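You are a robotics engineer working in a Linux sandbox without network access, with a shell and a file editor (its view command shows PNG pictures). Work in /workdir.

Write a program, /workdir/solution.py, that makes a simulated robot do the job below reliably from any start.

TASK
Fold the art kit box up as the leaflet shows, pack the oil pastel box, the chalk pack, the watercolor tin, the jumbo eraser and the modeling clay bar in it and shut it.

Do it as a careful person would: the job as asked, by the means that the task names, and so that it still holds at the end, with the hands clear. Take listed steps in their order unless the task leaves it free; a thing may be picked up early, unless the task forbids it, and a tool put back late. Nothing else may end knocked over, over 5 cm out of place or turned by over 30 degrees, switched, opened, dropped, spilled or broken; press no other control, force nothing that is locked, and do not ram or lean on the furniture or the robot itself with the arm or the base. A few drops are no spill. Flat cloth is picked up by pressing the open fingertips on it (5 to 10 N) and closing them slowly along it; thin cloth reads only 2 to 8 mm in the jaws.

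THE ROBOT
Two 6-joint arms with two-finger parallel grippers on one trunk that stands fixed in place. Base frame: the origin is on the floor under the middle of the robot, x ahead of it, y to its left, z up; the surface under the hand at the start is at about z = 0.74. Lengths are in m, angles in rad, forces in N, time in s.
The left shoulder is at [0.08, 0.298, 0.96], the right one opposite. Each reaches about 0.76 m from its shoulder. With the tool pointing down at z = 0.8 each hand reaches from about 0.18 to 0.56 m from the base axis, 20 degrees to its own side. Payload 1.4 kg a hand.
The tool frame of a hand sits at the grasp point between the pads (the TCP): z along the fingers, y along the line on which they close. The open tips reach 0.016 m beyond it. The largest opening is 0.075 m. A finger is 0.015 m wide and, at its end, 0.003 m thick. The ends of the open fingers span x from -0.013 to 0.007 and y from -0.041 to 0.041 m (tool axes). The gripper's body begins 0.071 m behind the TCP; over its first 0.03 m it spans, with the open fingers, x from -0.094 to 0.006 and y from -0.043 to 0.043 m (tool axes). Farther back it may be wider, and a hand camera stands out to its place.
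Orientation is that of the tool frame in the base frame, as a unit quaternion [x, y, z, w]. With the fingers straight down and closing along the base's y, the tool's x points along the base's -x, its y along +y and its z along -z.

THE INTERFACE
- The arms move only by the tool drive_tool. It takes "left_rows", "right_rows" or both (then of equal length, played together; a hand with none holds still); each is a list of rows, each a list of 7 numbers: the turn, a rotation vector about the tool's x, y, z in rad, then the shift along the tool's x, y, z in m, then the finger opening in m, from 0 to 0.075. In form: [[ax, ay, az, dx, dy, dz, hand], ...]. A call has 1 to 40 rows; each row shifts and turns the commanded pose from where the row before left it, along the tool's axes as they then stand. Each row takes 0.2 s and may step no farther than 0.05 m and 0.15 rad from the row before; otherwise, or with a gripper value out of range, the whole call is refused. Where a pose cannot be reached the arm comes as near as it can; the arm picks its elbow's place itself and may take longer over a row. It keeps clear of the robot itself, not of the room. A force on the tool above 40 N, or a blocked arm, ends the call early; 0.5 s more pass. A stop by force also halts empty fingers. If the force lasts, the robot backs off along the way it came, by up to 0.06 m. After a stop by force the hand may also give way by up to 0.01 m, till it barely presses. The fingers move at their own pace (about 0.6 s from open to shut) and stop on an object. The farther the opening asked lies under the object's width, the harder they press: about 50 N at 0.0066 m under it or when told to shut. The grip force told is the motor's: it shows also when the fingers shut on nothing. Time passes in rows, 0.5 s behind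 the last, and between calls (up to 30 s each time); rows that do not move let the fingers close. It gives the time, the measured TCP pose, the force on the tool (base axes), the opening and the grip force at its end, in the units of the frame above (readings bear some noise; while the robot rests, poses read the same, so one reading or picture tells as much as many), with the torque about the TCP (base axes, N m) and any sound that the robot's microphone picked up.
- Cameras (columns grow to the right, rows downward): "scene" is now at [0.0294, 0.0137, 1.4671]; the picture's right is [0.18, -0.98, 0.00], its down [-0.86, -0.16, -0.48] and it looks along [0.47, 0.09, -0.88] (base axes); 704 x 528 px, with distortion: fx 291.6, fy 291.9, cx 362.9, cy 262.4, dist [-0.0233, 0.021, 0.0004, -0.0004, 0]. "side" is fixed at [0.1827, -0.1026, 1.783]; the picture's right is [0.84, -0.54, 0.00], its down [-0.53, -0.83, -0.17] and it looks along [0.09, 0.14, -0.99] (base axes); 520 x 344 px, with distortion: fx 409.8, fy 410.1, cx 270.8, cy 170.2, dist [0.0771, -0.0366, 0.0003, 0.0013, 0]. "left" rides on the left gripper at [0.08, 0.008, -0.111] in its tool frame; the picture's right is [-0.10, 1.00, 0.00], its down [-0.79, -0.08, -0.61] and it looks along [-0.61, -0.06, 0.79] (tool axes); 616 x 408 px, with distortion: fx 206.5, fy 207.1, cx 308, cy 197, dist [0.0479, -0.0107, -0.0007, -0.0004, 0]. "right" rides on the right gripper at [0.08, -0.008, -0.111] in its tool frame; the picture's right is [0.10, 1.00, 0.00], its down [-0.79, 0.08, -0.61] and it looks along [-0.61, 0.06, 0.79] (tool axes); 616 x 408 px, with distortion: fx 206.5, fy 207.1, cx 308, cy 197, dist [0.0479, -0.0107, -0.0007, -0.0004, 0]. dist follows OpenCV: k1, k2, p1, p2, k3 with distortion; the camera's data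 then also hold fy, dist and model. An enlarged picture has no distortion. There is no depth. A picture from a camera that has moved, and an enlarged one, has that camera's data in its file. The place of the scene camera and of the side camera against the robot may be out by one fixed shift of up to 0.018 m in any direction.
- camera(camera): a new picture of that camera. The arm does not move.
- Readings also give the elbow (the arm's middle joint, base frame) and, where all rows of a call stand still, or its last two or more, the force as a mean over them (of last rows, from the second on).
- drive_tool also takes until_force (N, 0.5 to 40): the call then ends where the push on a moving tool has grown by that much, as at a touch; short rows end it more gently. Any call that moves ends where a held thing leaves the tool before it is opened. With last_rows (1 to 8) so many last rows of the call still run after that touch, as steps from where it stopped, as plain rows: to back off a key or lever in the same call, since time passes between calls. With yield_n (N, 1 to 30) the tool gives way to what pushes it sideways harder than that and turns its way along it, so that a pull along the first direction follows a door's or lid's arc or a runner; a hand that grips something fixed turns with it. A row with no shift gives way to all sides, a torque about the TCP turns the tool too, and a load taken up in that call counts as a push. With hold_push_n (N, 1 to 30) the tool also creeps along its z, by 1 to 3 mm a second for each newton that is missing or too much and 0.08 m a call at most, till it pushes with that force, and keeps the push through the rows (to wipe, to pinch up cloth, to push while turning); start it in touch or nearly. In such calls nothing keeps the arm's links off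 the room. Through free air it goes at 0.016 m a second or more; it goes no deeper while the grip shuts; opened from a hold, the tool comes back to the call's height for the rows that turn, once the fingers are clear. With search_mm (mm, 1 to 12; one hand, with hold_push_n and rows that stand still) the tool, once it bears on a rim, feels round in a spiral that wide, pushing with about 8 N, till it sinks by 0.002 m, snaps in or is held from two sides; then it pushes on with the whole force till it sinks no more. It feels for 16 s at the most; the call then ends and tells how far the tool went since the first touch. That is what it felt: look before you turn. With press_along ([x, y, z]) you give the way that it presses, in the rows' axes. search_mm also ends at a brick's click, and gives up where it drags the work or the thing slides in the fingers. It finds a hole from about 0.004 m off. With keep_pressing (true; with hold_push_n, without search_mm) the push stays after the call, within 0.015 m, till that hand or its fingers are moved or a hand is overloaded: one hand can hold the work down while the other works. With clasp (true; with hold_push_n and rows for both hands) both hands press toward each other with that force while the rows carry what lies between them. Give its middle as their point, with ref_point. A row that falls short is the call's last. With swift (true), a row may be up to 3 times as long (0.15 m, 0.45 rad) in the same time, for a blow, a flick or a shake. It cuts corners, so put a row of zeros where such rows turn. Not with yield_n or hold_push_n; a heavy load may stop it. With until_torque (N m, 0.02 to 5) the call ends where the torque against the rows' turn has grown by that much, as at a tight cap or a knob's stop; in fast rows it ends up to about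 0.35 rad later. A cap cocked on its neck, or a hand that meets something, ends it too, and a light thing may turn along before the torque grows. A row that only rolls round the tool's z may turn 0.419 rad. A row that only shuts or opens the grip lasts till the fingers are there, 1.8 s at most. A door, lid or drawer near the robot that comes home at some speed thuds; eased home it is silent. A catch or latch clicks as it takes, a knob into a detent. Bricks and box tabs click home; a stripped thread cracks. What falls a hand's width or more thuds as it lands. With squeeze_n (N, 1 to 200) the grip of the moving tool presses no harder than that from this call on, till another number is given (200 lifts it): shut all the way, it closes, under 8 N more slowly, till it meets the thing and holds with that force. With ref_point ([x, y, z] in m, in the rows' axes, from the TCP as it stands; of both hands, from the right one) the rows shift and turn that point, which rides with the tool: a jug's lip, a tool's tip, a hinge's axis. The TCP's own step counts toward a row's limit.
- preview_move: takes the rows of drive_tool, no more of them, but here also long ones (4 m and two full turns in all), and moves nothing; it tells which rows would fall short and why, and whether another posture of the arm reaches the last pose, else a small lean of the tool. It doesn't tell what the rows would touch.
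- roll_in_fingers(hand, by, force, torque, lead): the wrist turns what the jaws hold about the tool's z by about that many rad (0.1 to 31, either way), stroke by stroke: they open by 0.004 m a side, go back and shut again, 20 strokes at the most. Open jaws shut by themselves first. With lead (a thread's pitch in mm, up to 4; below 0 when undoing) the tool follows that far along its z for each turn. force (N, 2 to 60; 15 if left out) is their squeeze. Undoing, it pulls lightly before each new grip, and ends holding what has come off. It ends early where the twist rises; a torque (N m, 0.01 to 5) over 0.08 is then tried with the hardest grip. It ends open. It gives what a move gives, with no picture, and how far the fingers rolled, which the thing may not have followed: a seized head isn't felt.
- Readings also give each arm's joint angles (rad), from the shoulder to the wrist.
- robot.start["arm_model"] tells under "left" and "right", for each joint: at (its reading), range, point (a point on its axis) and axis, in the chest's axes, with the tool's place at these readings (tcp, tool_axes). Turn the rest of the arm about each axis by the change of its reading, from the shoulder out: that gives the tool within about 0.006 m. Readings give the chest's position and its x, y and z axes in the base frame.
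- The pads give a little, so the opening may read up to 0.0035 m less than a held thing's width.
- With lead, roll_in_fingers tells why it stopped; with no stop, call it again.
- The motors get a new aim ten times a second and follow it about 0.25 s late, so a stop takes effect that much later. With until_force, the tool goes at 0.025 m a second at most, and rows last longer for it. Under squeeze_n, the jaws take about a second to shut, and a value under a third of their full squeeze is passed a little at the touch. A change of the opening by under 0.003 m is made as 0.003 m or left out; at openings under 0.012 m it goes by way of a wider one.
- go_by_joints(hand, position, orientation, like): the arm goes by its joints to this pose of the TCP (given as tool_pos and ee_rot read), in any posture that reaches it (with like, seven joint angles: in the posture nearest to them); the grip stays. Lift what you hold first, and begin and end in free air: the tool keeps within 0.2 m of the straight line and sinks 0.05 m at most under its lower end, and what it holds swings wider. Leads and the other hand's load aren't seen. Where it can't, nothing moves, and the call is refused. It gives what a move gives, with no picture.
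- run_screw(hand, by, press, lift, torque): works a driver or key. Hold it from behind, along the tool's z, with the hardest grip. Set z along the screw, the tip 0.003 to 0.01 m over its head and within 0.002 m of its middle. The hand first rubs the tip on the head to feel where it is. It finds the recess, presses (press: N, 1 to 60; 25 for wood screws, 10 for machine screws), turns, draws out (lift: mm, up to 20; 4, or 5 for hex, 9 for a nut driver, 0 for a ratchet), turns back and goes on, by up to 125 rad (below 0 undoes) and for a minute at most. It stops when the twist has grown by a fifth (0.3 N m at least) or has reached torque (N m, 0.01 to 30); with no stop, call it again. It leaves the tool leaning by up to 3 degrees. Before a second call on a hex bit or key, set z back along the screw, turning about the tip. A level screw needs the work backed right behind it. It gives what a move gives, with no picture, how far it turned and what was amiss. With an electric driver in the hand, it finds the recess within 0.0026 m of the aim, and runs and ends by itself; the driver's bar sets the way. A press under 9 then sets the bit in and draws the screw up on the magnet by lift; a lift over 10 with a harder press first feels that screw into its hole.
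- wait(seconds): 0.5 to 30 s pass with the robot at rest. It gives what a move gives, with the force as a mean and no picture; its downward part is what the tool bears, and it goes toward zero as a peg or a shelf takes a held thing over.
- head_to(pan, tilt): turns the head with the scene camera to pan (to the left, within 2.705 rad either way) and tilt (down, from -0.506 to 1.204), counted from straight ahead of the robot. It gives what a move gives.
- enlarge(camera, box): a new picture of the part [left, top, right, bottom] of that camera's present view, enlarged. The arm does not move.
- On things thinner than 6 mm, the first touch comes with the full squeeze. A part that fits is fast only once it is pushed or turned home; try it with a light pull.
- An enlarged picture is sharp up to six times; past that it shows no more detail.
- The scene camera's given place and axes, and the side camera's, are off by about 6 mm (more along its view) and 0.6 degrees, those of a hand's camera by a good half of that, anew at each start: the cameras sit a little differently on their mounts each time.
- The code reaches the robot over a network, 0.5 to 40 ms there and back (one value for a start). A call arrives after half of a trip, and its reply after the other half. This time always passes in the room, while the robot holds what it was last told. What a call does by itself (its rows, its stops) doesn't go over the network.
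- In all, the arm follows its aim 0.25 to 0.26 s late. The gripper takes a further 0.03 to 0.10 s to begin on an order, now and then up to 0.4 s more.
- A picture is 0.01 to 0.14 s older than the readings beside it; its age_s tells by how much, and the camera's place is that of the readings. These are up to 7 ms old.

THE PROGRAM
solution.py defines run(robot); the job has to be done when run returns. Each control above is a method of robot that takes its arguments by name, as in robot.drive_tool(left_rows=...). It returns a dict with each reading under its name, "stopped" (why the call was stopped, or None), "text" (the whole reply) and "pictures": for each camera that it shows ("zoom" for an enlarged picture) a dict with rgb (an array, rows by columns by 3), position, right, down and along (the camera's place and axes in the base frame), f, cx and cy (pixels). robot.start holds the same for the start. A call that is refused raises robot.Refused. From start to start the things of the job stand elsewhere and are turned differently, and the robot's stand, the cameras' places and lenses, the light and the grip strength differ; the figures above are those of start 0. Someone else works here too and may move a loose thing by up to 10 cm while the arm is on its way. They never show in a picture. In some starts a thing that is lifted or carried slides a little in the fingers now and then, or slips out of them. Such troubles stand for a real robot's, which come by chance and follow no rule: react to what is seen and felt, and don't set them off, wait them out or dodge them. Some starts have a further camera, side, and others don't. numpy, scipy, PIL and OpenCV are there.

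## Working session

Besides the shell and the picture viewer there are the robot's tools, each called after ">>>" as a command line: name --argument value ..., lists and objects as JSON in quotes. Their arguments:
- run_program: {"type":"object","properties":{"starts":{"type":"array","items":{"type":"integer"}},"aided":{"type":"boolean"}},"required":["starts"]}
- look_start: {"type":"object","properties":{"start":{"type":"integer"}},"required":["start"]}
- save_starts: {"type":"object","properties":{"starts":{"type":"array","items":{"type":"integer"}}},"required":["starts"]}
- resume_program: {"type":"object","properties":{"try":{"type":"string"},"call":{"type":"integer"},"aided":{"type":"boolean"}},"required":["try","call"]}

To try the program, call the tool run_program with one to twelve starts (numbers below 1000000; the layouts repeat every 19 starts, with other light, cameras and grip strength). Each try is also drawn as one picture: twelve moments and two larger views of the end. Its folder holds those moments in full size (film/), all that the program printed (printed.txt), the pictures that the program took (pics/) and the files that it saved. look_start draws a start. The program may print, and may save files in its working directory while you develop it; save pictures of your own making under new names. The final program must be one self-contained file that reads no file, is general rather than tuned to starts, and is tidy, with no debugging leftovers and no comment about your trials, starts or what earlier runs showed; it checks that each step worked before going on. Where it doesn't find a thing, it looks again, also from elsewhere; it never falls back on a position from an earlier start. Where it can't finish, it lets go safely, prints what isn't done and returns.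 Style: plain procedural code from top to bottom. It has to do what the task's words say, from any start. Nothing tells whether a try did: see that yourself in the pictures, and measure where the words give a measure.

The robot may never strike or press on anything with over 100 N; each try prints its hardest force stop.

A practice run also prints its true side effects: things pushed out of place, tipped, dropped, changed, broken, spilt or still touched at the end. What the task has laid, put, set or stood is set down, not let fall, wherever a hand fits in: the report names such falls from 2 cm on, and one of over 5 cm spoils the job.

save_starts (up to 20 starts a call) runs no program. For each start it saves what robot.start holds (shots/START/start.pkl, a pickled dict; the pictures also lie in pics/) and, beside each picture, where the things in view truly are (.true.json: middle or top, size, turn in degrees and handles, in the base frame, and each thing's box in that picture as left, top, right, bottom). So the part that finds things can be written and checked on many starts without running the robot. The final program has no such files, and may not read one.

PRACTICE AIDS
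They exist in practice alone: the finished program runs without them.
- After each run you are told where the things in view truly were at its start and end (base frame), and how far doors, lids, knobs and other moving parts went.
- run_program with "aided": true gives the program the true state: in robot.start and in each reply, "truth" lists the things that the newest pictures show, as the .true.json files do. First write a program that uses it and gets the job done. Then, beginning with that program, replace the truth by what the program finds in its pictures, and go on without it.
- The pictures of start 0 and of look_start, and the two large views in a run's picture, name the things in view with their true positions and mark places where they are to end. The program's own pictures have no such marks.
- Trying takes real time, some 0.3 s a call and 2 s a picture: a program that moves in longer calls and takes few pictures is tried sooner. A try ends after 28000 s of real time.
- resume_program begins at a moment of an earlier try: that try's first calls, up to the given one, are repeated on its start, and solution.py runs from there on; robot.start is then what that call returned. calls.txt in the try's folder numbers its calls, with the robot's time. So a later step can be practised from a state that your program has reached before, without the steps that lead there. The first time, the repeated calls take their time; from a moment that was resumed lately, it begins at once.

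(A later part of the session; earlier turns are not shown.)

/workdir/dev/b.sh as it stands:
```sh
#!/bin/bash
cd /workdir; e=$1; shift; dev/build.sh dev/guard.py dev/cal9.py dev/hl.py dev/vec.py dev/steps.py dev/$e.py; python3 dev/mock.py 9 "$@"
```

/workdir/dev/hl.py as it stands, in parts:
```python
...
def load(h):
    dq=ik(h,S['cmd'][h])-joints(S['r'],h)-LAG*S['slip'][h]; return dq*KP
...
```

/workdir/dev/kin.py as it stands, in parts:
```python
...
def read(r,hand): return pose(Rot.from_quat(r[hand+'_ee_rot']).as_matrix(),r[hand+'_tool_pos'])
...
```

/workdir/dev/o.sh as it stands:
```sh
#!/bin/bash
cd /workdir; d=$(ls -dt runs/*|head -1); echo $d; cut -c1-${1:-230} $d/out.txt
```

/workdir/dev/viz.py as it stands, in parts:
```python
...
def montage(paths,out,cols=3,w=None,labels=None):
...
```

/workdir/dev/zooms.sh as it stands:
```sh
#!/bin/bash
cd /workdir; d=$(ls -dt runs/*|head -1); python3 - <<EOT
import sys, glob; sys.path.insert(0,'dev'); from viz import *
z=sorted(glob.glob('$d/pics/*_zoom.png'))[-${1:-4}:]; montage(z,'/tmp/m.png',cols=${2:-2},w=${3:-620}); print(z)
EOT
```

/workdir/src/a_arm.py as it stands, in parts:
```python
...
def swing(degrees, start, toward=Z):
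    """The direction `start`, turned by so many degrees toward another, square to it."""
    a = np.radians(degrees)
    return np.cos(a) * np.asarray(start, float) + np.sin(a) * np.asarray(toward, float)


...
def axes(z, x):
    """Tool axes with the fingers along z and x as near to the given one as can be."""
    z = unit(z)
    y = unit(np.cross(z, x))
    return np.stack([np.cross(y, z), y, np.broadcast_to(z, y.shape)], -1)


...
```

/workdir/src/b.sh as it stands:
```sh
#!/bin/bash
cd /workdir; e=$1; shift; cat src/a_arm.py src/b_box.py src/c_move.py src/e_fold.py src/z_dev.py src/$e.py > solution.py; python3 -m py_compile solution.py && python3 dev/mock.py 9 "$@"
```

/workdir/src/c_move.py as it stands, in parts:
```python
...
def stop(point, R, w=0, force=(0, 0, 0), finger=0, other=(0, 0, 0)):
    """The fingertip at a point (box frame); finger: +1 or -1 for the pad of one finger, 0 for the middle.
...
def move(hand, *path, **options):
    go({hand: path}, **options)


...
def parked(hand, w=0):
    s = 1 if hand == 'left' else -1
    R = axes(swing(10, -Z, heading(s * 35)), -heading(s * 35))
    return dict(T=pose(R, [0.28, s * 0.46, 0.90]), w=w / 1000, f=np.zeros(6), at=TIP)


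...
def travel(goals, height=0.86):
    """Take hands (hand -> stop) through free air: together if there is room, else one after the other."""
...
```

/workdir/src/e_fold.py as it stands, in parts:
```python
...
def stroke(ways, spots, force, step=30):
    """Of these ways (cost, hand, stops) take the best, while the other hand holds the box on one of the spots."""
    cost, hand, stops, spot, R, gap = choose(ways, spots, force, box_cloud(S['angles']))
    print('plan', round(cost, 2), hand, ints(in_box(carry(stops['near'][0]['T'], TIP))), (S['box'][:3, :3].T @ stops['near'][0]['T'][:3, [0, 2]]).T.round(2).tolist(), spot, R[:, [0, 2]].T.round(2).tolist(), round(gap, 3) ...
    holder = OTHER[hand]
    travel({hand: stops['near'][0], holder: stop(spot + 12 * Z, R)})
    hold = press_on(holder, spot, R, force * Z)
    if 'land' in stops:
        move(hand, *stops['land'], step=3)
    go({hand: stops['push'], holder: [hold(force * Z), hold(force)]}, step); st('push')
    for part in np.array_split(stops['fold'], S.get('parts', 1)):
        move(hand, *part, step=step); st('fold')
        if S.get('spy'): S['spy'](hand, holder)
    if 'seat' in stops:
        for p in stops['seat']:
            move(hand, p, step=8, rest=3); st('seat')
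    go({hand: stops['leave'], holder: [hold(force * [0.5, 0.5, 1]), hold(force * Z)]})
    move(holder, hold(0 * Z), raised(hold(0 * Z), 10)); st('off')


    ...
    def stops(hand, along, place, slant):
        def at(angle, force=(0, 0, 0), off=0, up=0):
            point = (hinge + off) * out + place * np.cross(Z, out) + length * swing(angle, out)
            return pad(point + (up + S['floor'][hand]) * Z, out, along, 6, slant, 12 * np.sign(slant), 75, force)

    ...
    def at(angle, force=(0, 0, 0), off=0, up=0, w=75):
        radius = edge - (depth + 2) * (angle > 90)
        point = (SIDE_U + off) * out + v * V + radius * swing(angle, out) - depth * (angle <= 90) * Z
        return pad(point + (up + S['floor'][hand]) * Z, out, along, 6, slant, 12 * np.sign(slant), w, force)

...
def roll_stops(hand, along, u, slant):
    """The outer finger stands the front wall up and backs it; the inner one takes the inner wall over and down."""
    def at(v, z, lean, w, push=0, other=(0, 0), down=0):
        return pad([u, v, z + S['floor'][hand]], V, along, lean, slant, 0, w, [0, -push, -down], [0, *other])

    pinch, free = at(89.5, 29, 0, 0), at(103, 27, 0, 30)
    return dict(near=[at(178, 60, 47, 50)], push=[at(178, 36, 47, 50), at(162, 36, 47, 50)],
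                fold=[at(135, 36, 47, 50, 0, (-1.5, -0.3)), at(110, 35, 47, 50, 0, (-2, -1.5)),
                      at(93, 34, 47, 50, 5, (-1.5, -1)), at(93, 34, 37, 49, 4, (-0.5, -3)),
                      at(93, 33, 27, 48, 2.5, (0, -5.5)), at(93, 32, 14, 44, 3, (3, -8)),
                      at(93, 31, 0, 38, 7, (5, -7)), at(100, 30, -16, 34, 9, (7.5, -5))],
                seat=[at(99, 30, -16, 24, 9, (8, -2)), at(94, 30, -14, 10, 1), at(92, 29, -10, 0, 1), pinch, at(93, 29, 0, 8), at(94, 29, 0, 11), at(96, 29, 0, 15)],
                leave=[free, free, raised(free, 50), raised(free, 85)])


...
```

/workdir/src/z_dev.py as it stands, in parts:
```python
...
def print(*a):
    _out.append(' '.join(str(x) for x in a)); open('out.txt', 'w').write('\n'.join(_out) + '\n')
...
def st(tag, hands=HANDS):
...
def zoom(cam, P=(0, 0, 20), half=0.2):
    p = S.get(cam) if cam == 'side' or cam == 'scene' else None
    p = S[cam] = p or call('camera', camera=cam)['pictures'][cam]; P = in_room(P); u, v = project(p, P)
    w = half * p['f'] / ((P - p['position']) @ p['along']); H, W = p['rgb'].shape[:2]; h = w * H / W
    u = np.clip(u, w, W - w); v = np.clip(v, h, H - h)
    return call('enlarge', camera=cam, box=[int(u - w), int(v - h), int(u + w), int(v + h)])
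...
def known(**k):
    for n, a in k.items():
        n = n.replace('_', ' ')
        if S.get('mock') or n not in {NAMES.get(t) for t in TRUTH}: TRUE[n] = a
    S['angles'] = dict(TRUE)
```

>>> resume_program --try "runs/068_start9" --call 287 --aided true

```text
start 9: the program ran to its end; ended at 389 s after 19 calls; force stops 0; side effects: art box roll is still touched; picture: runs/069_start9/film.png
truly, at the start (base frame, m): art kit box middle [0.394, -0.123, 0.741], turned 172.0 degrees; oil pastel box middle [0.494, 0.243, 0.754], turned -76.0 degrees; art kit box inside top [0.394, -0.125, 0.743], turned 172.0 degrees; chalk pack middle [0.416, 0.239, 0.755], turned -80.0 degrees; watercolor tin middle [0.347, 0.213, 0.753], turned -76.0 degrees; jumbo eraser middle [0.281, 0.212, 0.754], turned -80.0 degrees; modeling clay bar middle [0.227, 0.188, 0.755], turned -76.0 degrees; art kit box right side middle [0.257, -0.105, 0.741], turned to 0.0 degrees (shut 90.0, open 0.0); art kit box right front ear middle [0.273, 0.012, 0.741], turned to -0.0 degrees (shut 90.0, open 0.0); art kit box front wall middle [0.41, -0.006, 0.741], turned to -0.0 degrees (shut 90.0, open 0.0); art kit box wall top middle [0.414, 0.024, 0.741], turned to -0.0 degrees (shut 90.0, open 0.0); supplies mat middle [0.366, 0.223, 0.742], turned -78.0 degrees; art kit box right back ear middle [0.242, -0.221, 0.741], turned to 0.0 degrees (shut 90.0, open 0.0); art kit box inner wall middle [0.418, 0.053, 0.741], turned to -0.0 degrees (shut 90.0, open 0.0); art kit box back wall middle [0.378, -0.24, 0.741], turned to -0.0 degrees (shut 90.0, open 0.0); art kit box left front ear middle [0.546, -0.025, 0.741], turned to -0.0 degrees (shut 90.0, open 0.0)
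truly, at the end (base frame, m): art kit box middle [0.394, -0.121, 0.741], turned 171.0 degrees; oil pastel box middle [0.494, 0.243, 0.754], turned -76.0 degrees; art kit box inside top [0.394, -0.123, 0.743], turned 171.0 degrees; chalk pack middle [0.416, 0.239, 0.755], turned -80.0 degrees; watercolor tin middle [0.347, 0.213, 0.753], turned -76.0 degrees; jumbo eraser middle [0.281, 0.212, 0.754], turned -80.0 degrees; modeling clay bar middle [0.227, 0.188, 0.755], turned -76.0 degrees; art kit box wall top middle [0.408, -0.034, 0.796], turned to 69.9 degrees (shut 90.0, open 0.0); art kit box inner wall middle [0.407, -0.038, 0.771], turned to 108.0 degrees (shut 90.0, open 0.0); art kit box front wall middle [0.408, -0.031, 0.768], turned to 89.7 degrees (shut 90.0, open 0.0); art kit box right front ear middle [0.326, -0.022, 0.768], turned to 89.6 degrees (shut 90.0, open 0.0); art kit box left front ear middle [0.49, -0.046, 0.769], turned to 89.6 degrees (shut 90.0, open 0.0); art kit box right side middle [0.284, -0.105, 0.768], turned to 90.1 degrees (shut 90.0, open 0.0); art kit box lid flap middle [0.344, -0.457, 0.741], turned to 0.0 degrees (shut 90.0, open 0.0); art kit box left side middle [0.505, -0.138, 0.768], turned to 88.3 degrees (shut 90.0, open 0.0); art kit box right back ear middle [0.299, -0.2, 0.768], turned to 83.0 degrees (shut 90.0, open 0.0)
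truly, parts that move: art kit box right side turns from 90 (shut) to 0 (open) degrees: 0 at the start, 0 to 90.5 on the way, 90.1 at the end; art kit box right front ear turns from 90 (shut) to 0 (open) degrees: -0 at the start, -0 to 102.1 on the way, 89.6 at the end; art kit box front wall turns from 90 (shut) to 0 (open) degrees: -0 at the start, -0 to 91.6 on the way, 89.7 at the end; art kit box wall top turns from 90 (shut) to 0 (open) degrees: -0 at the start, -0 to 98.4 on the way, 69.9 at the end; art kit box right back ear turns from 90 (shut) to 0 (open) degrees: 0 at the start, 0 to 83.1 on the way, 83 at the end; art kit box inner wall turns from 90 (shut) to 0 (open) degrees: -0 at the start, -0 to 120.5 on the way, 108 at the end; art kit box back wall turns from 90 (shut) to 0 (open) degrees: -0 at the start, -0 to 3.7 on the way, 0.1 at the end; art kit box left front ear turns from 90 (shut) to 0 (open) degrees: -0 at the start, -0 to 100.2 on the way, 89.6 at the end
```

```bash
cd /workdir; dev/o.sh; dev/zooms.sh 2
```

```text
runs/069_start9
5 land |l [-30 86 57] e[-0 -1 0] F[0 0 0] w0 |box [0 0 1] -9 0 far=88 near=90 far_front=90 near_front=90 far_back=82 near_back=83 front=90 top=70 inner=109
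6 5 |l [-30 87 57] e[0 -0 0] F[-0 0 -4] w0 |box [0 0 1] -9 0 
7 10 |l [-29 87 58] e[1 -0 1] F[-0 0 -9] w0 |box [0 0 1] -9 0 
8 15 |l [-29 87 58] e[1 -0 1] F[0 0 -15] w0 |box [0 0 1] -9 0 
9 20 |l [-30 87 58] e[0 -0 1] F[0 0 -20] w0 |box [0 0 1] -9 0 
10 25 |l [-31 87 58] e[-1 0 1] F[0 1 -24] w0 |box [0 0 1] -9 0 inner=108
TROUBLE 11 stopped: stopped in row 4 (left hand): the arm was blocked (hand on something outside); the commanded pose is now the measured one
box 0.394 -0.121 -9 far=88 near=90 far_front=90 near_front=90 far_back=82 near_back=83 front=90 top=70 inner=108
Traceback (most recent call last):
  File "<stdin>", line 2, in <module>
  File "/workdir/dev/viz.py", line 18, in montage
    W=max(i.width for i in ims); H=max(i.height for i in ims)
ValueError: max() iterable argument is empty
```

```bash
cd /workdir; cat dev/viz.py | head -40; cat dev/top.py | head -40; ls runs/004_start9/pics | head -50; ls runs/00[1-3]*/pics | head -40
```

```text
import json, numpy as np, cv2, pickle, glob
from PIL import Image
def load(path):
    p=json.load(open(path.replace('.png','.json')))
    for k in ['position','right','down','along']: p[k]=np.array(p[k],float)
    p['rgb']=np.array(Image.open(path).convert('RGB'))
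    return p
def project(p,P):
    d=np.asarray(P,float)-p['position']
    z=d@p['along']; x=d@p['right']/z; y=d@p['down']/z
    if 'dist' in p:
        k1,k2,p1,p2,k3=p['dist']; r2=x*x+y*y; s=1+k1*r2+k2*r2*r2+k3*r2**3
        x,y=x*s+2*p1*x*y+p2*(r2+2*x*x), y*s+p1*(r2+2*y*y)+2*p2*x*y
    return np.stack([p['cx']+p['f']*x,p['cy']+p.get('fy',p['f'])*y],-1)
def montage(paths,out,cols=3,w=None,labels=None):
    ims=[Image.open(q).convert('RGB') if isinstance(q,str) else Image.fromarray(q) for q in paths]
    if w: ims=[im.resize((w,int(im.height*w/im.width)),Image.LANCZOS) for im in ims]
    W=max(i.width for i in ims); H=max(i.height for i in ims)
    M=Image.new('RGB',(W*cols,H*((len(ims)+cols-1)//cols)))
    from PIL import ImageDraw
    for j,im in enumerate(ims):
        d=ImageDraw.Draw(im); t=labels[j] if labels else (paths[j].split('/')[-1] if isinstance(paths[j],str) else '')
        d.rectangle([0,0,7*len(t),12],fill='black'); d.text((2,0),t,fill='yellow')
        M.paste(im,((j%cols)*W,(j//cols)*H))
    M.save(out)
import sys; sys.path.insert(0,'/workdir/dev')
from viz import *
def top(p,res=0.003,x=(0.1,0.85),y=(-0.7,0.55),z=0.742):
    X,Y=np.meshgrid(np.arange(x[1],x[0],-res),np.arange(y[1],y[0],-res),indexing='ij')
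    uv=project(p,np.stack([X,Y,np.full_like(X,z)],-1)).astype(np.float32)-0.5
    return cv2.remap(p['rgb'],uv[...,0],uv[...,1],cv2.INTER_LINEAR)
000_left.json
000_left.png
000_right.json
000_right.png
000_scene.json
000_scene.png
000_side.json
000_side.png
003_scene.json
003_scene.png
004_zoom.json
004_zoom.png
006_right.json
006_right.png
009_right.json
009_right.png
011_right.json
011_right.png
013_right.json
013_right.png
016_right.json
016_right.png
018_right.json
018_right.png
020_right.json
020_right.png
023_right.json
023_right.png
025_right.json
025_right.png
027_right.json
027_right.png
030_right.json
030_right.png
032_right.json
032_right.png
034_right.json
034_right.png
037_right.json
037_right.png
040_left.json
040_left.png
043_left.json
043_left.png
045_left.json
045_left.png
047_left.json
047_left.png
050_left.json
050_left.png
runs/002_start9/pics:
000_left.json
000_left.png
000_right.json
000_right.png
000_scene.json
000_scene.png
000_side.json
000_side.png
003_scene.json
003_scene.png
004_zoom.json
004_zoom.png
005_zoom.json
005_zoom.png
006_zoom.json
006_zoom.png
007_zoom.json
007_zoom.png
008_zoom.json
008_zoom.png
009_zoom.json
009_zoom.png
010_zoom.json
010_zoom.png
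011_zoom.json
011_zoom.png

runs/003_start9/pics:
000_left.json
000_left.png
000_right.json
000_right.png
000_scene.json
000_scene.png
000_side.json
000_side.png
020_scene.json
020_scene.png
021_zoom.json
```

```bash
cd /workdir; python3 - <<'E'
import sys,glob; sys.path.insert(0,'dev')
from viz import *
z=sorted(glob.glob('runs/002_start9/pics/*_zoom.png'))
montage(z[:8],'/tmp/m.png',cols=4,w=400)
E
cat > src/x5.py <<'E'
def main():
    known(far=88, near=90, near_front=90, near_back=83, far_front=90, far_back=82, front=90, top=70, inner=109)
    R = axes(swing(25, -Z, V), -V)
    travel({'right': stop([55, -60, 75], axes(swing(10, -Z, V), V)), 'left': parked('left')})
    zoom('right', (60, 84, 5), 0.045)
    zoom('right', (60, 84, 25), 0.1)
E
src/b.sh x5 runs/068_start9 17
```

```text
mock ok 8 calls 4 s
```

View /tmp/m.png

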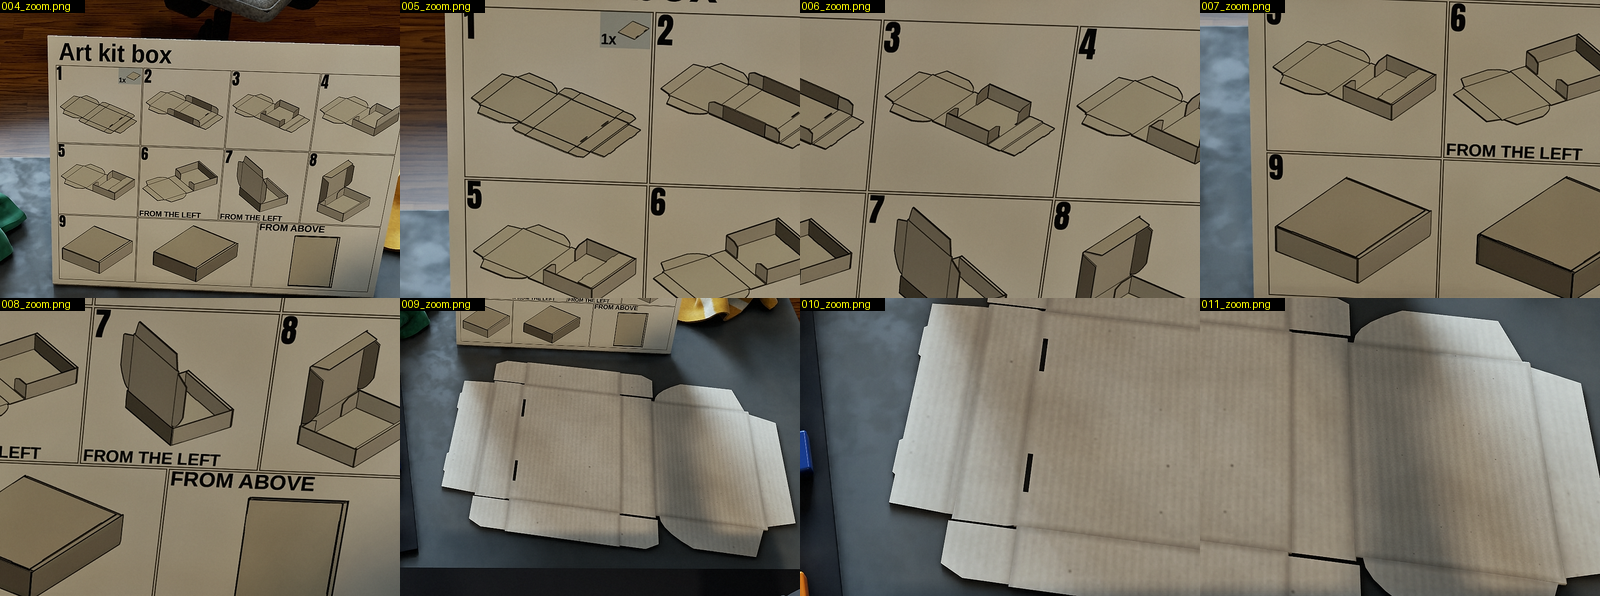

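>>> resume_program --try "runs/068_start9" --call 287 --aided true

```text
start 9: the program ran to its end; ended at 379 s after 9 calls; force stops 0; side effects: none; picture: runs/070_start9/film.png
truly, at the start (base frame, m): art kit box middle [0.394, -0.123, 0.741], turned 172.0 degrees; oil pastel box middle [0.494, 0.243, 0.754], turned -76.0 degrees; art kit box inside top [0.394, -0.125, 0.743], turned 172.0 degrees; chalk pack middle [0.416, 0.239, 0.755], turned -80.0 degrees; watercolor tin middle [0.347, 0.213, 0.753], turned -76.0 degrees; jumbo eraser middle [0.281, 0.212, 0.754], turned -80.0 degrees; modeling clay bar middle [0.227, 0.188, 0.755], turned -76.0 degrees; art kit box right side middle [0.257, -0.105, 0.741], turned to 0.0 degrees (shut 90.0, open 0.0); art kit box right front ear middle [0.273, 0.012, 0.741], turned to -0.0 degrees (shut 90.0, open 0.0); art kit box front wall middle [0.41, -0.006, 0.741], turned to -0.0 degrees (shut 90.0, open 0.0); art kit box wall top middle [0.414, 0.024, 0.741], turned to -0.0 degrees (shut 90.0, open 0.0); supplies mat middle [0.366, 0.223, 0.742], turned -78.0 degrees; art kit box right back ear middle [0.242, -0.221, 0.741], turned to 0.0 degrees (shut 90.0, open 0.0); art kit box inner wall middle [0.418, 0.053, 0.741], turned to -0.0 degrees (shut 90.0, open 0.0); art kit box back wall middle [0.378, -0.24, 0.741], turned to -0.0 degrees (shut 90.0, open 0.0); art kit box left front ear middle [0.546, -0.025, 0.741], turned to -0.0 degrees (shut 90.0, open 0.0)
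truly, at the end (base frame, m): art kit box middle [0.395, -0.121, 0.741], turned 171.0 degrees; oil pastel box middle [0.494, 0.243, 0.754], turned -76.0 degrees; art kit box inside top [0.394, -0.123, 0.743], turned 171.0 degrees; chalk pack middle [0.416, 0.239, 0.755], turned -80.0 degrees; watercolor tin middle [0.347, 0.213, 0.753], turned -76.0 degrees; jumbo eraser middle [0.281, 0.212, 0.754], turned -80.0 degrees; modeling clay bar middle [0.227, 0.188, 0.755], turned -76.0 degrees; art kit box left back ear middle [0.463, -0.225, 0.769], turned to 81.6 degrees (shut 90.0, open 0.0); art kit box left side middle [0.506, -0.138, 0.768], turned to 88.3 degrees (shut 90.0, open 0.0); art kit box back wall middle [0.377, -0.238, 0.742], turned to 0.1 degrees (shut 90.0, open 0.0); art kit box right back ear middle [0.3, -0.2, 0.768], turned to 83.0 degrees (shut 90.0, open 0.0); art kit box wall top middle [0.408, -0.034, 0.796], turned to 69.6 degrees (shut 90.0, open 0.0); art kit box inner wall middle [0.407, -0.038, 0.771], turned to 108.7 degrees (shut 90.0, open 0.0); art kit box front wall middle [0.408, -0.031, 0.768], turned to 89.8 degrees (shut 90.0, open 0.0); art kit box right side middle [0.285, -0.105, 0.768], turned to 90.2 degrees (shut 90.0, open 0.0); art kit box lid middle [0.36, -0.35, 0.742], turned to -0.1 degrees (shut 90.0, open 0.0)
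truly, parts that move: art kit box right side turns from 90 (shut) to 0 (open) degrees: 0 at the start, 0 to 90.2 on the way, 90.2 at the end; art kit box right front ear turns from 90 (shut) to 0 (open) degrees: -0 at the start, -0 to 89.6 on the way, 89.6 at the end; art kit box front wall turns from 90 (shut) to 0 (open) degrees: -0 at the start, -0 to 89.8 on the way, 89.8 at the end; art kit box wall top turns from 90 (shut) to 0 (open) degrees: -0 at the start, -0 to 69.6 on the way, 69.6 at the end; art kit box right back ear turns from 90 (shut) to 0 (open) degrees: 0 at the start, 0 to 83 on the way, 83 at the end; art kit box inner wall turns from 90 (shut) to 0 (open) degrees: -0 at the start, -0 to 108.7 on the way, 108.7 at the end; art kit box back wall turns from 90 (shut) to 0 (open) degrees: -0 at the start, -0 to 0.1 on the way, 0.1 at the end; art kit box left front ear turns from 90 (shut) to 0 (open) degrees: -0 at the start, -0 to -0 on the way, -0 at the end
```

```bash
cd /workdir; dev/o.sh; python3 - <<'E'
import sys,glob; sys.path.insert(0,'dev')
from viz import *
d=sorted(glob.glob('runs/*'))[-1]
z=sorted(glob.glob(d+'/pics/*_zoom.png'))[-2:]
im=np.array(Image.open('runs/002_start9/pics/010_zoom.png').convert('RGB')); H,W=im.shape[:2]
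crop=im[int(H*.45):int(H*.75),int(W*.4):int(W*.75)]
montage(z+[crop],'/tmp/m.png',cols=2,w=700)
E
```

```text
runs/070_start9
box 0.395 -0.121 -9 far=88 near=90 far_front=90 near_front=90 far_back=82 near_back=83 front=90 top=70 inner=109
```

View /tmp/m.png

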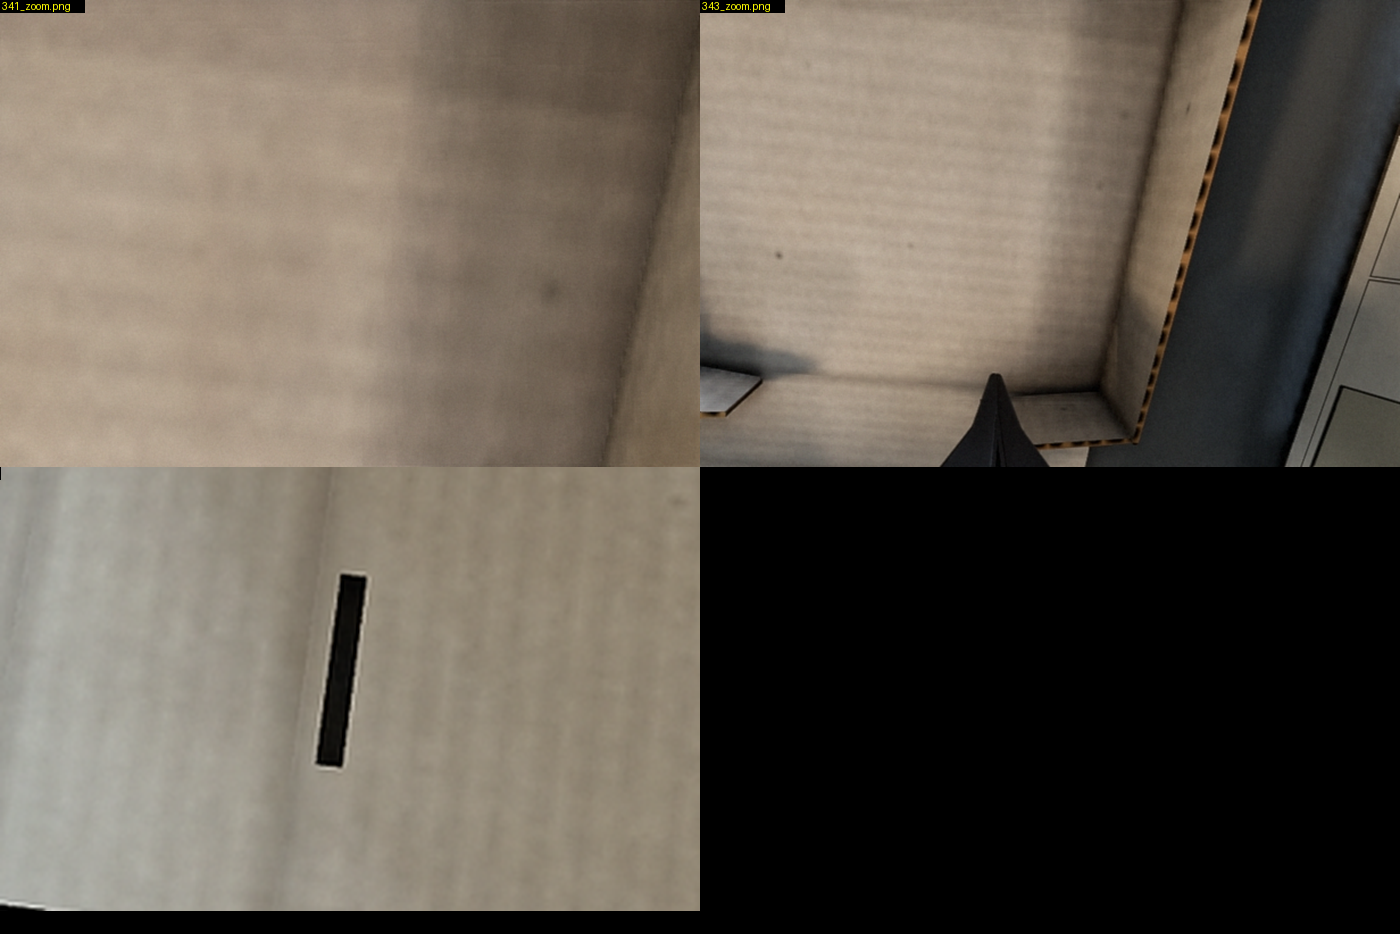

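```bash
cd /workdir; cat > src/x5.py <<'E'
def main():
    known(far=88, near=90, near_front=90, near_back=83, far_front=90, far_back=82, front=90, top=70, inner=109)
    travel({'right': stop([-40, 150, 55], axes(swing(50, -Z, V), -V)), 'left': parked('left')})
    zoom('right', (-48, 84, 5), 0.03)
    zoom('right', (-48, 84, 25), 0.09)
E
src/b.sh x5 runs/068_start9 17
```

```text
mock ok 9 calls 10 s
```

>>> resume_program --try "runs/068_start9" --call 287 --aided true

```text
start 9: the program ran to its end; ended at 385 s after 11 calls; force stops 0; side effects: none; picture: runs/071_start9/film.png
truly, at the start (base frame, m): art kit box middle [0.394, -0.123, 0.741], turned 172.0 degrees; oil pastel box middle [0.494, 0.243, 0.754], turned -76.0 degrees; art kit box inside top [0.394, -0.125, 0.743], turned 172.0 degrees; chalk pack middle [0.416, 0.239, 0.755], turned -80.0 degrees; watercolor tin middle [0.347, 0.213, 0.753], turned -76.0 degrees; jumbo eraser middle [0.281, 0.212, 0.754], turned -80.0 degrees; modeling clay bar middle [0.227, 0.188, 0.755], turned -76.0 degrees; art kit box right side middle [0.257, -0.105, 0.741], turned to 0.0 degrees (shut 90.0, open 0.0); art kit box right front ear middle [0.273, 0.012, 0.741], turned to -0.0 degrees (shut 90.0, open 0.0); art kit box front wall middle [0.41, -0.006, 0.741], turned to -0.0 degrees (shut 90.0, open 0.0); art kit box wall top middle [0.414, 0.024, 0.741], turned to -0.0 degrees (shut 90.0, open 0.0); supplies mat middle [0.366, 0.223, 0.742], turned -78.0 degrees; art kit box right back ear middle [0.242, -0.221, 0.741], turned to 0.0 degrees (shut 90.0, open 0.0); art kit box inner wall middle [0.418, 0.053, 0.741], turned to -0.0 degrees (shut 90.0, open 0.0); art kit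 box back wall middle [0.378, -0.24, 0.741], turned to -0.0 degrees (shut 90.0, open 0.0); art kit box left front ear middle [0.546, -0.025, 0.741], turned to -0.0 degrees (shut 90.0, open 0.0)
truly, at the end (base frame, m): art kit box middle [0.395, -0.121, 0.741], turned 171.0 degrees; oil pastel box middle [0.494, 0.243, 0.754], turned -76.0 degrees; art kit box inside top [0.394, -0.123, 0.743], turned 171.0 degrees; chalk pack middle [0.416, 0.239, 0.755], turned -80.0 degrees; watercolor tin middle [0.347, 0.213, 0.753], turned -76.0 degrees; jumbo eraser middle [0.281, 0.212, 0.754], turned -80.0 degrees; modeling clay bar middle [0.227, 0.188, 0.755], turned -76.0 degrees; art kit box wall top middle [0.408, -0.034, 0.796], turned to 69.6 degrees (shut 90.0, open 0.0); art kit box front wall middle [0.408, -0.031, 0.768], turned to 89.8 degrees (shut 90.0, open 0.0); art kit box inner wall middle [0.407, -0.038, 0.771], turned to 108.7 degrees (shut 90.0, open 0.0); art kit box right front ear middle [0.327, -0.022, 0.768], turned to 89.6 degrees (shut 90.0, open 0.0); art kit box right side middle [0.285, -0.105, 0.768], turned to 90.2 degrees (shut 90.0, open 0.0); art kit box left side middle [0.506, -0.138, 0.768], turned to 88.3 degrees (shut 90.0, open 0.0); supplies mat middle [0.366, 0.223, 0.742], turned -78.0 degrees; art kit box right back ear middle [0.3, -0.2, 0.768], turned to 83.0 degrees (shut 90.0, open 0.0); art kit box left back ear middle [0.463, -0.225, 0.769], turned to 81.6 degrees (shut 90.0, open 0.0)
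truly, parts that move: art kit box right side turns from 90 (shut) to 0 (open) degrees: 0 at the start, 0 to 90.2 on the way, 90.2 at the end; art kit box right front ear turns from 90 (shut) to 0 (open) degrees: -0 at the start, -0 to 89.6 on the way, 89.6 at the end; art kit box front wall turns from 90 (shut) to 0 (open) degrees: -0 at the start, -0 to 89.8 on the way, 89.8 at the end; art kit box wall top turns from 90 (shut) to 0 (open) degrees: -0 at the start, -0 to 69.6 on the way, 69.6 at the end; art kit box right back ear turns from 90 (shut) to 0 (open) degrees: 0 at the start, 0 to 83 on the way, 83 at the end; art kit box inner wall turns from 90 (shut) to 0 (open) degrees: -0 at the start, -0 to 108.7 on the way, 108.7 at the end; art kit box back wall turns from 90 (shut) to 0 (open) degrees: -0 at the start, -0 to 0.1 on the way, 0.1 at the end; art kit box left front ear turns from 90 (shut) to 0 (open) degrees: -0 at the start, -0 to -0 on the way, -0 at the end
```

```bash
cd /workdir; dev/o.sh; dev/zooms.sh 2 2 760
```

```text
runs/071_start9
box 0.395 -0.121 -9 far=88 near=90 far_front=90 near_front=90 far_back=82 near_back=83 front=90 top=70 inner=109
['runs/071_start9/pics/343_zoom.png', 'runs/071_start9/pics/345_zoom.png']
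```

View /tmp/m.png

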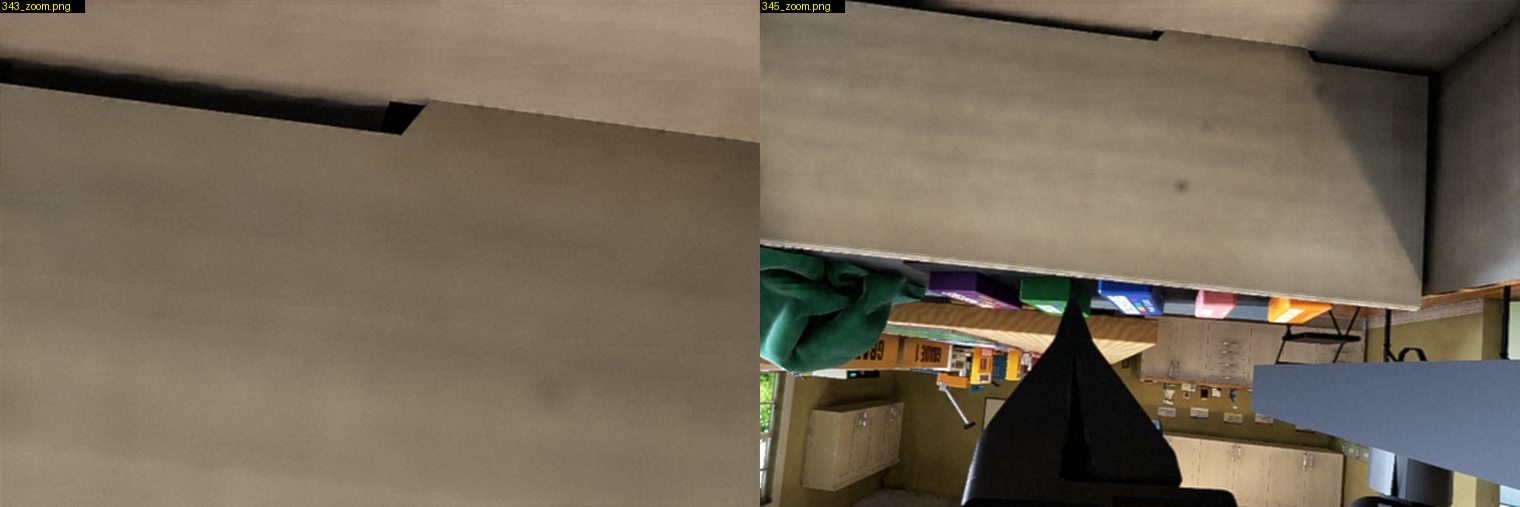

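```bash
cd /workdir; python3 - <<'E'
import pickle, numpy as np
for run,idx in (('066',range(12,20)),('067',range(8,13)),('068',range(8,18)),('069',range(5,12))):
  L=pickle.load(open(f'runs/{run}_start9/log.pkl','rb'))
  for i in idx:
    r=L[i]['r']; T={t['name'][12:]:t for t in r.get('truth') or []}
    try: F,Tp,I=[T[k]['now'] for k in ('front wall','wall top','inner wall')]
    except KeyError: print(run,i,'--',[(k,T[k]['now']) for k in ('front wall','wall top','inner wall') if k in T]); continue
    e=lambda a:np.array([np.cos(np.radians(a)),np.sin(np.radians(a))])
    p=np.array([91.6,1.5])+53.1*e(F)+6.4*e(F+Tp)+53.2*e(F+Tp+I)
    c=p+1.5*e(F+Tp+I+90)
    print(run,i,F,Tp,I,round(F+Tp+I,1),'tab centre',p.round(2),'outer corner',c.round(2),'w',r['left_gripper_width'],r['left_grasp_force'],[T[k]['now'] for k in ('left front ear','right front ear') if k in T])
E
```

```text
066 12 90.6 98.7 16.3 205.6 tab centre [36.75 30.58] outer corner [37.4  29.22] w 0.0425 0.8 [93.7, 93.4]
066 13 90.6 98.7 36.5 225.8 tab centre [47.64 15.42] outer corner [48.71 14.38] w 0.0279 2.2 [92.9, 92.7]
066 14 90.5 98.0 59.2 247.7 tab centre [64.62  4.43] outer corner [66.01  3.86] w 0.0173 10.1 [91.5, 91.5]
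066 15 90.4 98.0 59.2 247.6 tab centre [64.63  4.48] outer corner [66.01  3.91] w 0.0173 10.3 [90.1, 89.9]
066 16 90.4 98.1 59.2 247.7 tab centre [64.71  4.43] outer corner [66.1   3.86] w 0.0173 9.8 [89.9, 89.9]
066 17 90.4 98.1 59.2 247.7 tab centre [64.71  4.43] outer corner [66.1   3.86] w 0.0173 10.3 [89.9, 89.9]
066 18 90.4 98.1 59.2 247.7 tab centre [64.71  4.43] outer corner [66.1   3.86] w 0.0177 11.7 [89.9, 89.9]
066 19 89.7 97.7 60.8 248.2 tab centre [65.77  4.38] outer corner [67.17  3.82] w 0.017 54.8 [89.6, 89.6]
067 8 90.0 97.6 60.4 248.0 tab centre [65.33  4.43] outer corner [66.72  3.87] w 0.0167 21.7 [91.0, 91.0]
067 9 88.8 89.0 74.3 252.1 tab centre [69.97  4.21] outer corner [71.39  3.75] w 0.0146 56.3 [89.5, 89.6]
067 10 88.8 88.4 75.1 252.3 tab centre [70.15  4.22] outer corner [71.57  3.76] w 0.0146 55.8 [89.5, 89.6]
067 11 88.8 87.6 76.3 252.7 tab centre [70.5  4.2] outer corner [71.94  3.75] w 0.0143 55.7 [89.5, 89.6]
067 12 88.8 87.1 77.1 253.0 tab centre [70.77  4.17] outer corner [72.21  3.73] w 0.0143 55.9 [89.5, 89.6]
068 8 90.5 98.4 55.8 244.7 tab centre [62.08  5.51] outer corner [63.43  4.87] w 0.034 2.6 [92.1, 91.9]
068 9 90.6 87.5 73.8 251.9 tab centre [68.12  4.24] outer corner [69.55  3.78] w 0.0272 22.1 [92.4, 92.4]
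068 10 90.5 70.2 109.8 270.5 tab centre [85.56  3.52] outer corner [87.06  3.53] w 0.0136 24.7 [90.0, 90.0]
068 11 90.5 60.0 119.5 270.0 tab centre [85.57  4.55] outer corner [87.07  4.55] w 0.0088 56.1 [90.0, 90.0]
068 12 90.5 59.0 120.5 270.0 tab centre [85.62  4.65] outer corner [87.12  4.65] w 0.0082 54.2 [89.9, 89.9]
068 13 90.0 69.8 110.2 270.0 tab centre [85.59  3.61] outer corner [87.09  3.61] w 0.0088 16.7 [89.6, 89.6]
068 14 89.8 69.5 109.0 268.3 tab centre [84.22  3.69] outer corner [85.72  3.64] w 0.0109 0.6 [89.6, 89.6]
068 15 89.8 69.5 108.9 268.2 tab centre [84.13  3.69] outer corner [85.63  3.64] w 0.015 0.0 [89.6, 89.6]
068 16 89.8 69.5 108.9 268.2 tab centre [84.13  3.69] outer corner [85.63  3.64] w 0.0299 0.1 [89.6]
068 17 89.8 69.6 108.7 268.1 tab centre [84.03  3.68] outer corner [85.53  3.63] w 0.0299 0.1 [89.6]
069 5 89.8 69.6 108.7 268.1 tab centre [84.03  3.68] outer corner [85.53  3.63] w 0.0 42.6 [89.6, 89.6]
069 6 89.8 69.8 108.4 268.0 tab centre [83.93  3.66] outer corner [85.43  3.61] w 0.0 42.8 [89.6, 89.6]
069 7 89.8 69.9 108.3 268.0 tab centre [83.93  3.65] outer corner [85.43  3.6 ] w 0.0 42.5 [89.6, 89.6]
069 8 89.8 70.0 108.2 268.0 tab centre [83.92  3.64] outer corner [85.42  3.59] w 0.0 42.1 [89.6, 89.6]
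069 9 89.8 70.1 108.0 267.9 tab centre [83.83  3.63] outer corner [85.32  3.58] w 0.0 43.3 [89.6, 89.6]
069 10 89.8 70.2 107.8 267.8 tab centre [83.73  3.63] outer corner [85.23  3.57] w 0.0 42.8 [89.6, 89.6]
069 11 89.7 69.9 108.0 267.6 tab centre [83.65  3.68] outer corner [85.15  3.61] w 0.0 42.8 [89.6, 89.6]
```

```bash
cd /workdir; python3 - <<'E'
e=open('src/e_fold.py').read()
i=e.index("                seat=[at(99, 30"); j=e.index("                leave=[free, free")
e=e[:i]+'''                seat=[at(99, 30, -16, 24, 9, (8, -2)), at(94, 30, -14, 10, 1), at(92, 29, -10, 0, 1), at(89.5, 25, 0, 0, down=6),
                      at(89.5, 22, 0, 0, down=13), at(89.5, 20, 0, 0, down=20), pinch],
'''+e[j:]
e=e.replace('''        for p in stops['seat']:
            move(hand, p, step=8, rest=3); st('seat')
''','''        for p in stops['seat']:
            move(hand, p, step=8, rest=3, squeeze_n=14 if p['w'] == 0 else 200); st('seat')
        move(hand, stops['leave'][0], squeeze_n=200)
''')
e=e.replace("pinch, free = at(89.5, 29, 0, 0), at(103, 27, 0, 30)","pinch, free = at(89.5, 22, 0, 0), at(103, 22, 0, 30)")
open('src/e_fold.py','w').write(e)
E
cat > dev/tab.py <<'E'
import pickle, numpy as np, sys, glob
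d=sorted(glob.glob('/workdir/runs/*'))[-1]; L=pickle.load(open(d+'/log.pkl','rb'))
for i,e_ in enumerate(L):
    r=e_['r']; T={t['name'][12:]:t for t in r.get('truth') or []}
    try: F,Tp,I=[T[k]['now'] for k in ('front wall','wall top','inner wall')]
    except KeyError: continue
    if F+Tp+I<235: continue
    e=lambda a:np.array([np.cos(np.radians(a)),np.sin(np.radians(a))])
    p=np.array([91.6,1.5])+53.1*e(F)+6.4*e(F+Tp)+53.2*e(F+Tp+I)
    print(i,F,Tp,I,round(F+Tp+I,1),'tab',p.round(2),'w',r.get('left_gripper_width'),r.get('left_grasp_force'))
E
src/b.sh x2 runs/065_start9 20
```

```text
plan 1.43 left [-28 161 78] [[-0.98, -0.0, -0.17], [0.12, -0.73, -0.67]] [  0. -65.   3.] [[-0.5, 0.86, 0.14], [-0.07, 0.12, -0.99]] 0.022
call 10 {'ARMS': np.float64(0.008)}
mock ok 24 calls 32 s
```

>>> resume_program --try "runs/065_start9" --call 256 --aided true

```text
start 9: the program ran to its end; ended at 360 s after 13 calls; force stops 0; side effects: art box front is still touched; art box inner is still touched; picture: runs/072_start9/film.png
truly, at the start (base frame, m): art kit box middle [0.394, -0.123, 0.741], turned 172.0 degrees; oil pastel box middle [0.494, 0.243, 0.754], turned -76.0 degrees; art kit box inside top [0.394, -0.125, 0.743], turned 172.0 degrees; chalk pack middle [0.416, 0.239, 0.755], turned -80.0 degrees; watercolor tin middle [0.347, 0.213, 0.753], turned -76.0 degrees; jumbo eraser middle [0.281, 0.212, 0.754], turned -80.0 degrees; modeling clay bar middle [0.227, 0.188, 0.755], turned -76.0 degrees; art kit box right side middle [0.257, -0.105, 0.741], turned to 0.0 degrees (shut 90.0, open 0.0); art kit box right front ear middle [0.273, 0.012, 0.741], turned to -0.0 degrees (shut 90.0, open 0.0); art kit box front wall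 middle [0.41, -0.006, 0.741], turned to -0.0 degrees (shut 90.0, open 0.0); art kit box wall top middle [0.414, 0.024, 0.741], turned to -0.0 degrees (shut 90.0, open 0.0); supplies mat middle [0.366, 0.223, 0.742], turned -78.0 degrees; art kit box right back ear middle [0.242, -0.221, 0.741], turned to 0.0 degrees (shut 90.0, open 0.0); art kit box inner wall middle [0.418, 0.053, 0.741], turned to -0.0 degrees (shut 90.0, open 0.0); art kit box back wall middle [0.378, -0.24, 0.741], turned to -0.0 degrees (shut 90.0, open 0.0); art kit box left front ear middle [0.546, -0.025, 0.741], turned to -0.0 degrees (shut 90.0, open 0.0)
truly, at the end (base frame, m): art kit box middle [0.394, -0.121, 0.742], turned 171.0 degrees; oil pastel box middle [0.494, 0.243, 0.754], turned -76.0 degrees; art kit box inside top [0.394, -0.123, 0.743], turned 171.0 degrees; chalk pack middle [0.416, 0.239, 0.755], turned -80.0 degrees; watercolor tin middle [0.347, 0.213, 0.753], turned -76.0 degrees; jumbo eraser middle [0.281, 0.212, 0.754], turned -80.0 degrees; modeling clay bar middle [0.227, 0.188, 0.755], turned -76.0 degrees; art kit box inner wall middle [0.405, -0.049, 0.77], turned to 54.2 degrees (shut 90.0, open 0.0); art kit box wall top middle [0.407, -0.035, 0.794], turned to 98.4 degrees (shut 90.0, open 0.0); art kit box front wall middle [0.408, -0.031, 0.768], turned to 90.5 degrees (shut 90.0, open 0.0); art kit box back wall middle [0.377, -0.238, 0.742], turned to 0.1 degrees (shut 90.0, open 0.0); art kit box right front ear middle [0.326, -0.023, 0.768], turned to 92.0 degrees (shut 90.0, open 0.0); art kit box right back ear middle [0.3, -0.2, 0.768], turned to 83.0 degrees (shut 90.0, open 0.0); art kit box left back ear middle [0.462, -0.225, 0.768], turned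 to 81.6 degrees (shut 90.0, open 0.0); art kit box right side middle [0.284, -0.105, 0.768], turned to 90.6 degrees (shut 90.0, open 0.0); art kit box left front ear middle [0.488, -0.047, 0.768], turned to 92.0 degrees (shut 90.0, open 0.0)
truly, parts that move: art kit box right side turns from 90 (shut) to 0 (open) degrees: 0 at the start, 0 to 90.6 on the way, 90.6 at the end; art kit box right front ear turns from 90 (shut) to 0 (open) degrees: -0 at the start, -0 to 100.4 on the way, 92 at the end; art kit box front wall turns from 90 (shut) to 0 (open) degrees: -0 at the start, -0 to 91.4 on the way, 90.5 at the end; art kit box wall top turns from 90 (shut) to 0 (open) degrees: -0 at the start, -0 to 98.4 on the way, 98.4 at the end; art kit box right back ear turns from 90 (shut) to 0 (open) degrees: 0 at the start, 0 to 83.1 on the way, 83 at the end; art kit box inner wall turns from 90 (shut) to 0 (open) degrees: -0 at the start, -0 to 54.2 on the way, 54.2 at the end; art kit box back wall turns from 90 (shut) to 0 (open) degrees: -0 at the start, -0 to 0.1 on the way, 0.1 at the end; art kit box left front ear turns from 90 (shut) to 0 (open) degrees: -0 at the start, -0 to 101.5 on the way, 92 at the end
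```

```bash
cd /workdir; dev/o.sh | cut -c1-60,110-; python3 dev/tab.py
```

```text
runs/072_start9
plan 1.43 left [-28 161 78] [[-0.98, -0.0, -0.17], [0.12, -0, [-0.07, 0.12, -0.99]] 0.022
6 push |l [-27 162 36] e[-2 -0 -0] F[0 0 0] w50 |r [-1 -66 3r=83 near=84 far_front=83 near_front=82 far_back=82 near_back=83 front=43 top=53 inner=1
7 fold |l [-27 90 39] e[-2 -3 5] F[1 -5 -6] w50 |r [-1 -66 3ar=83 far_front=102 near_front=100 front=91 top=61 inner=10
   ! 8 ['stopped in row 9 (left hand): the held thing left tne']
TROUBLE 8 stopped: stopped in row 9 (left hand): the held thmeasured one
box 0.394 -0.121 -9 far=83 near=91 far_front=92 near_front=954
8 90.5 98.4 54.2 243.1 tab [60.74  6.16] w 0.0343 3.5
```

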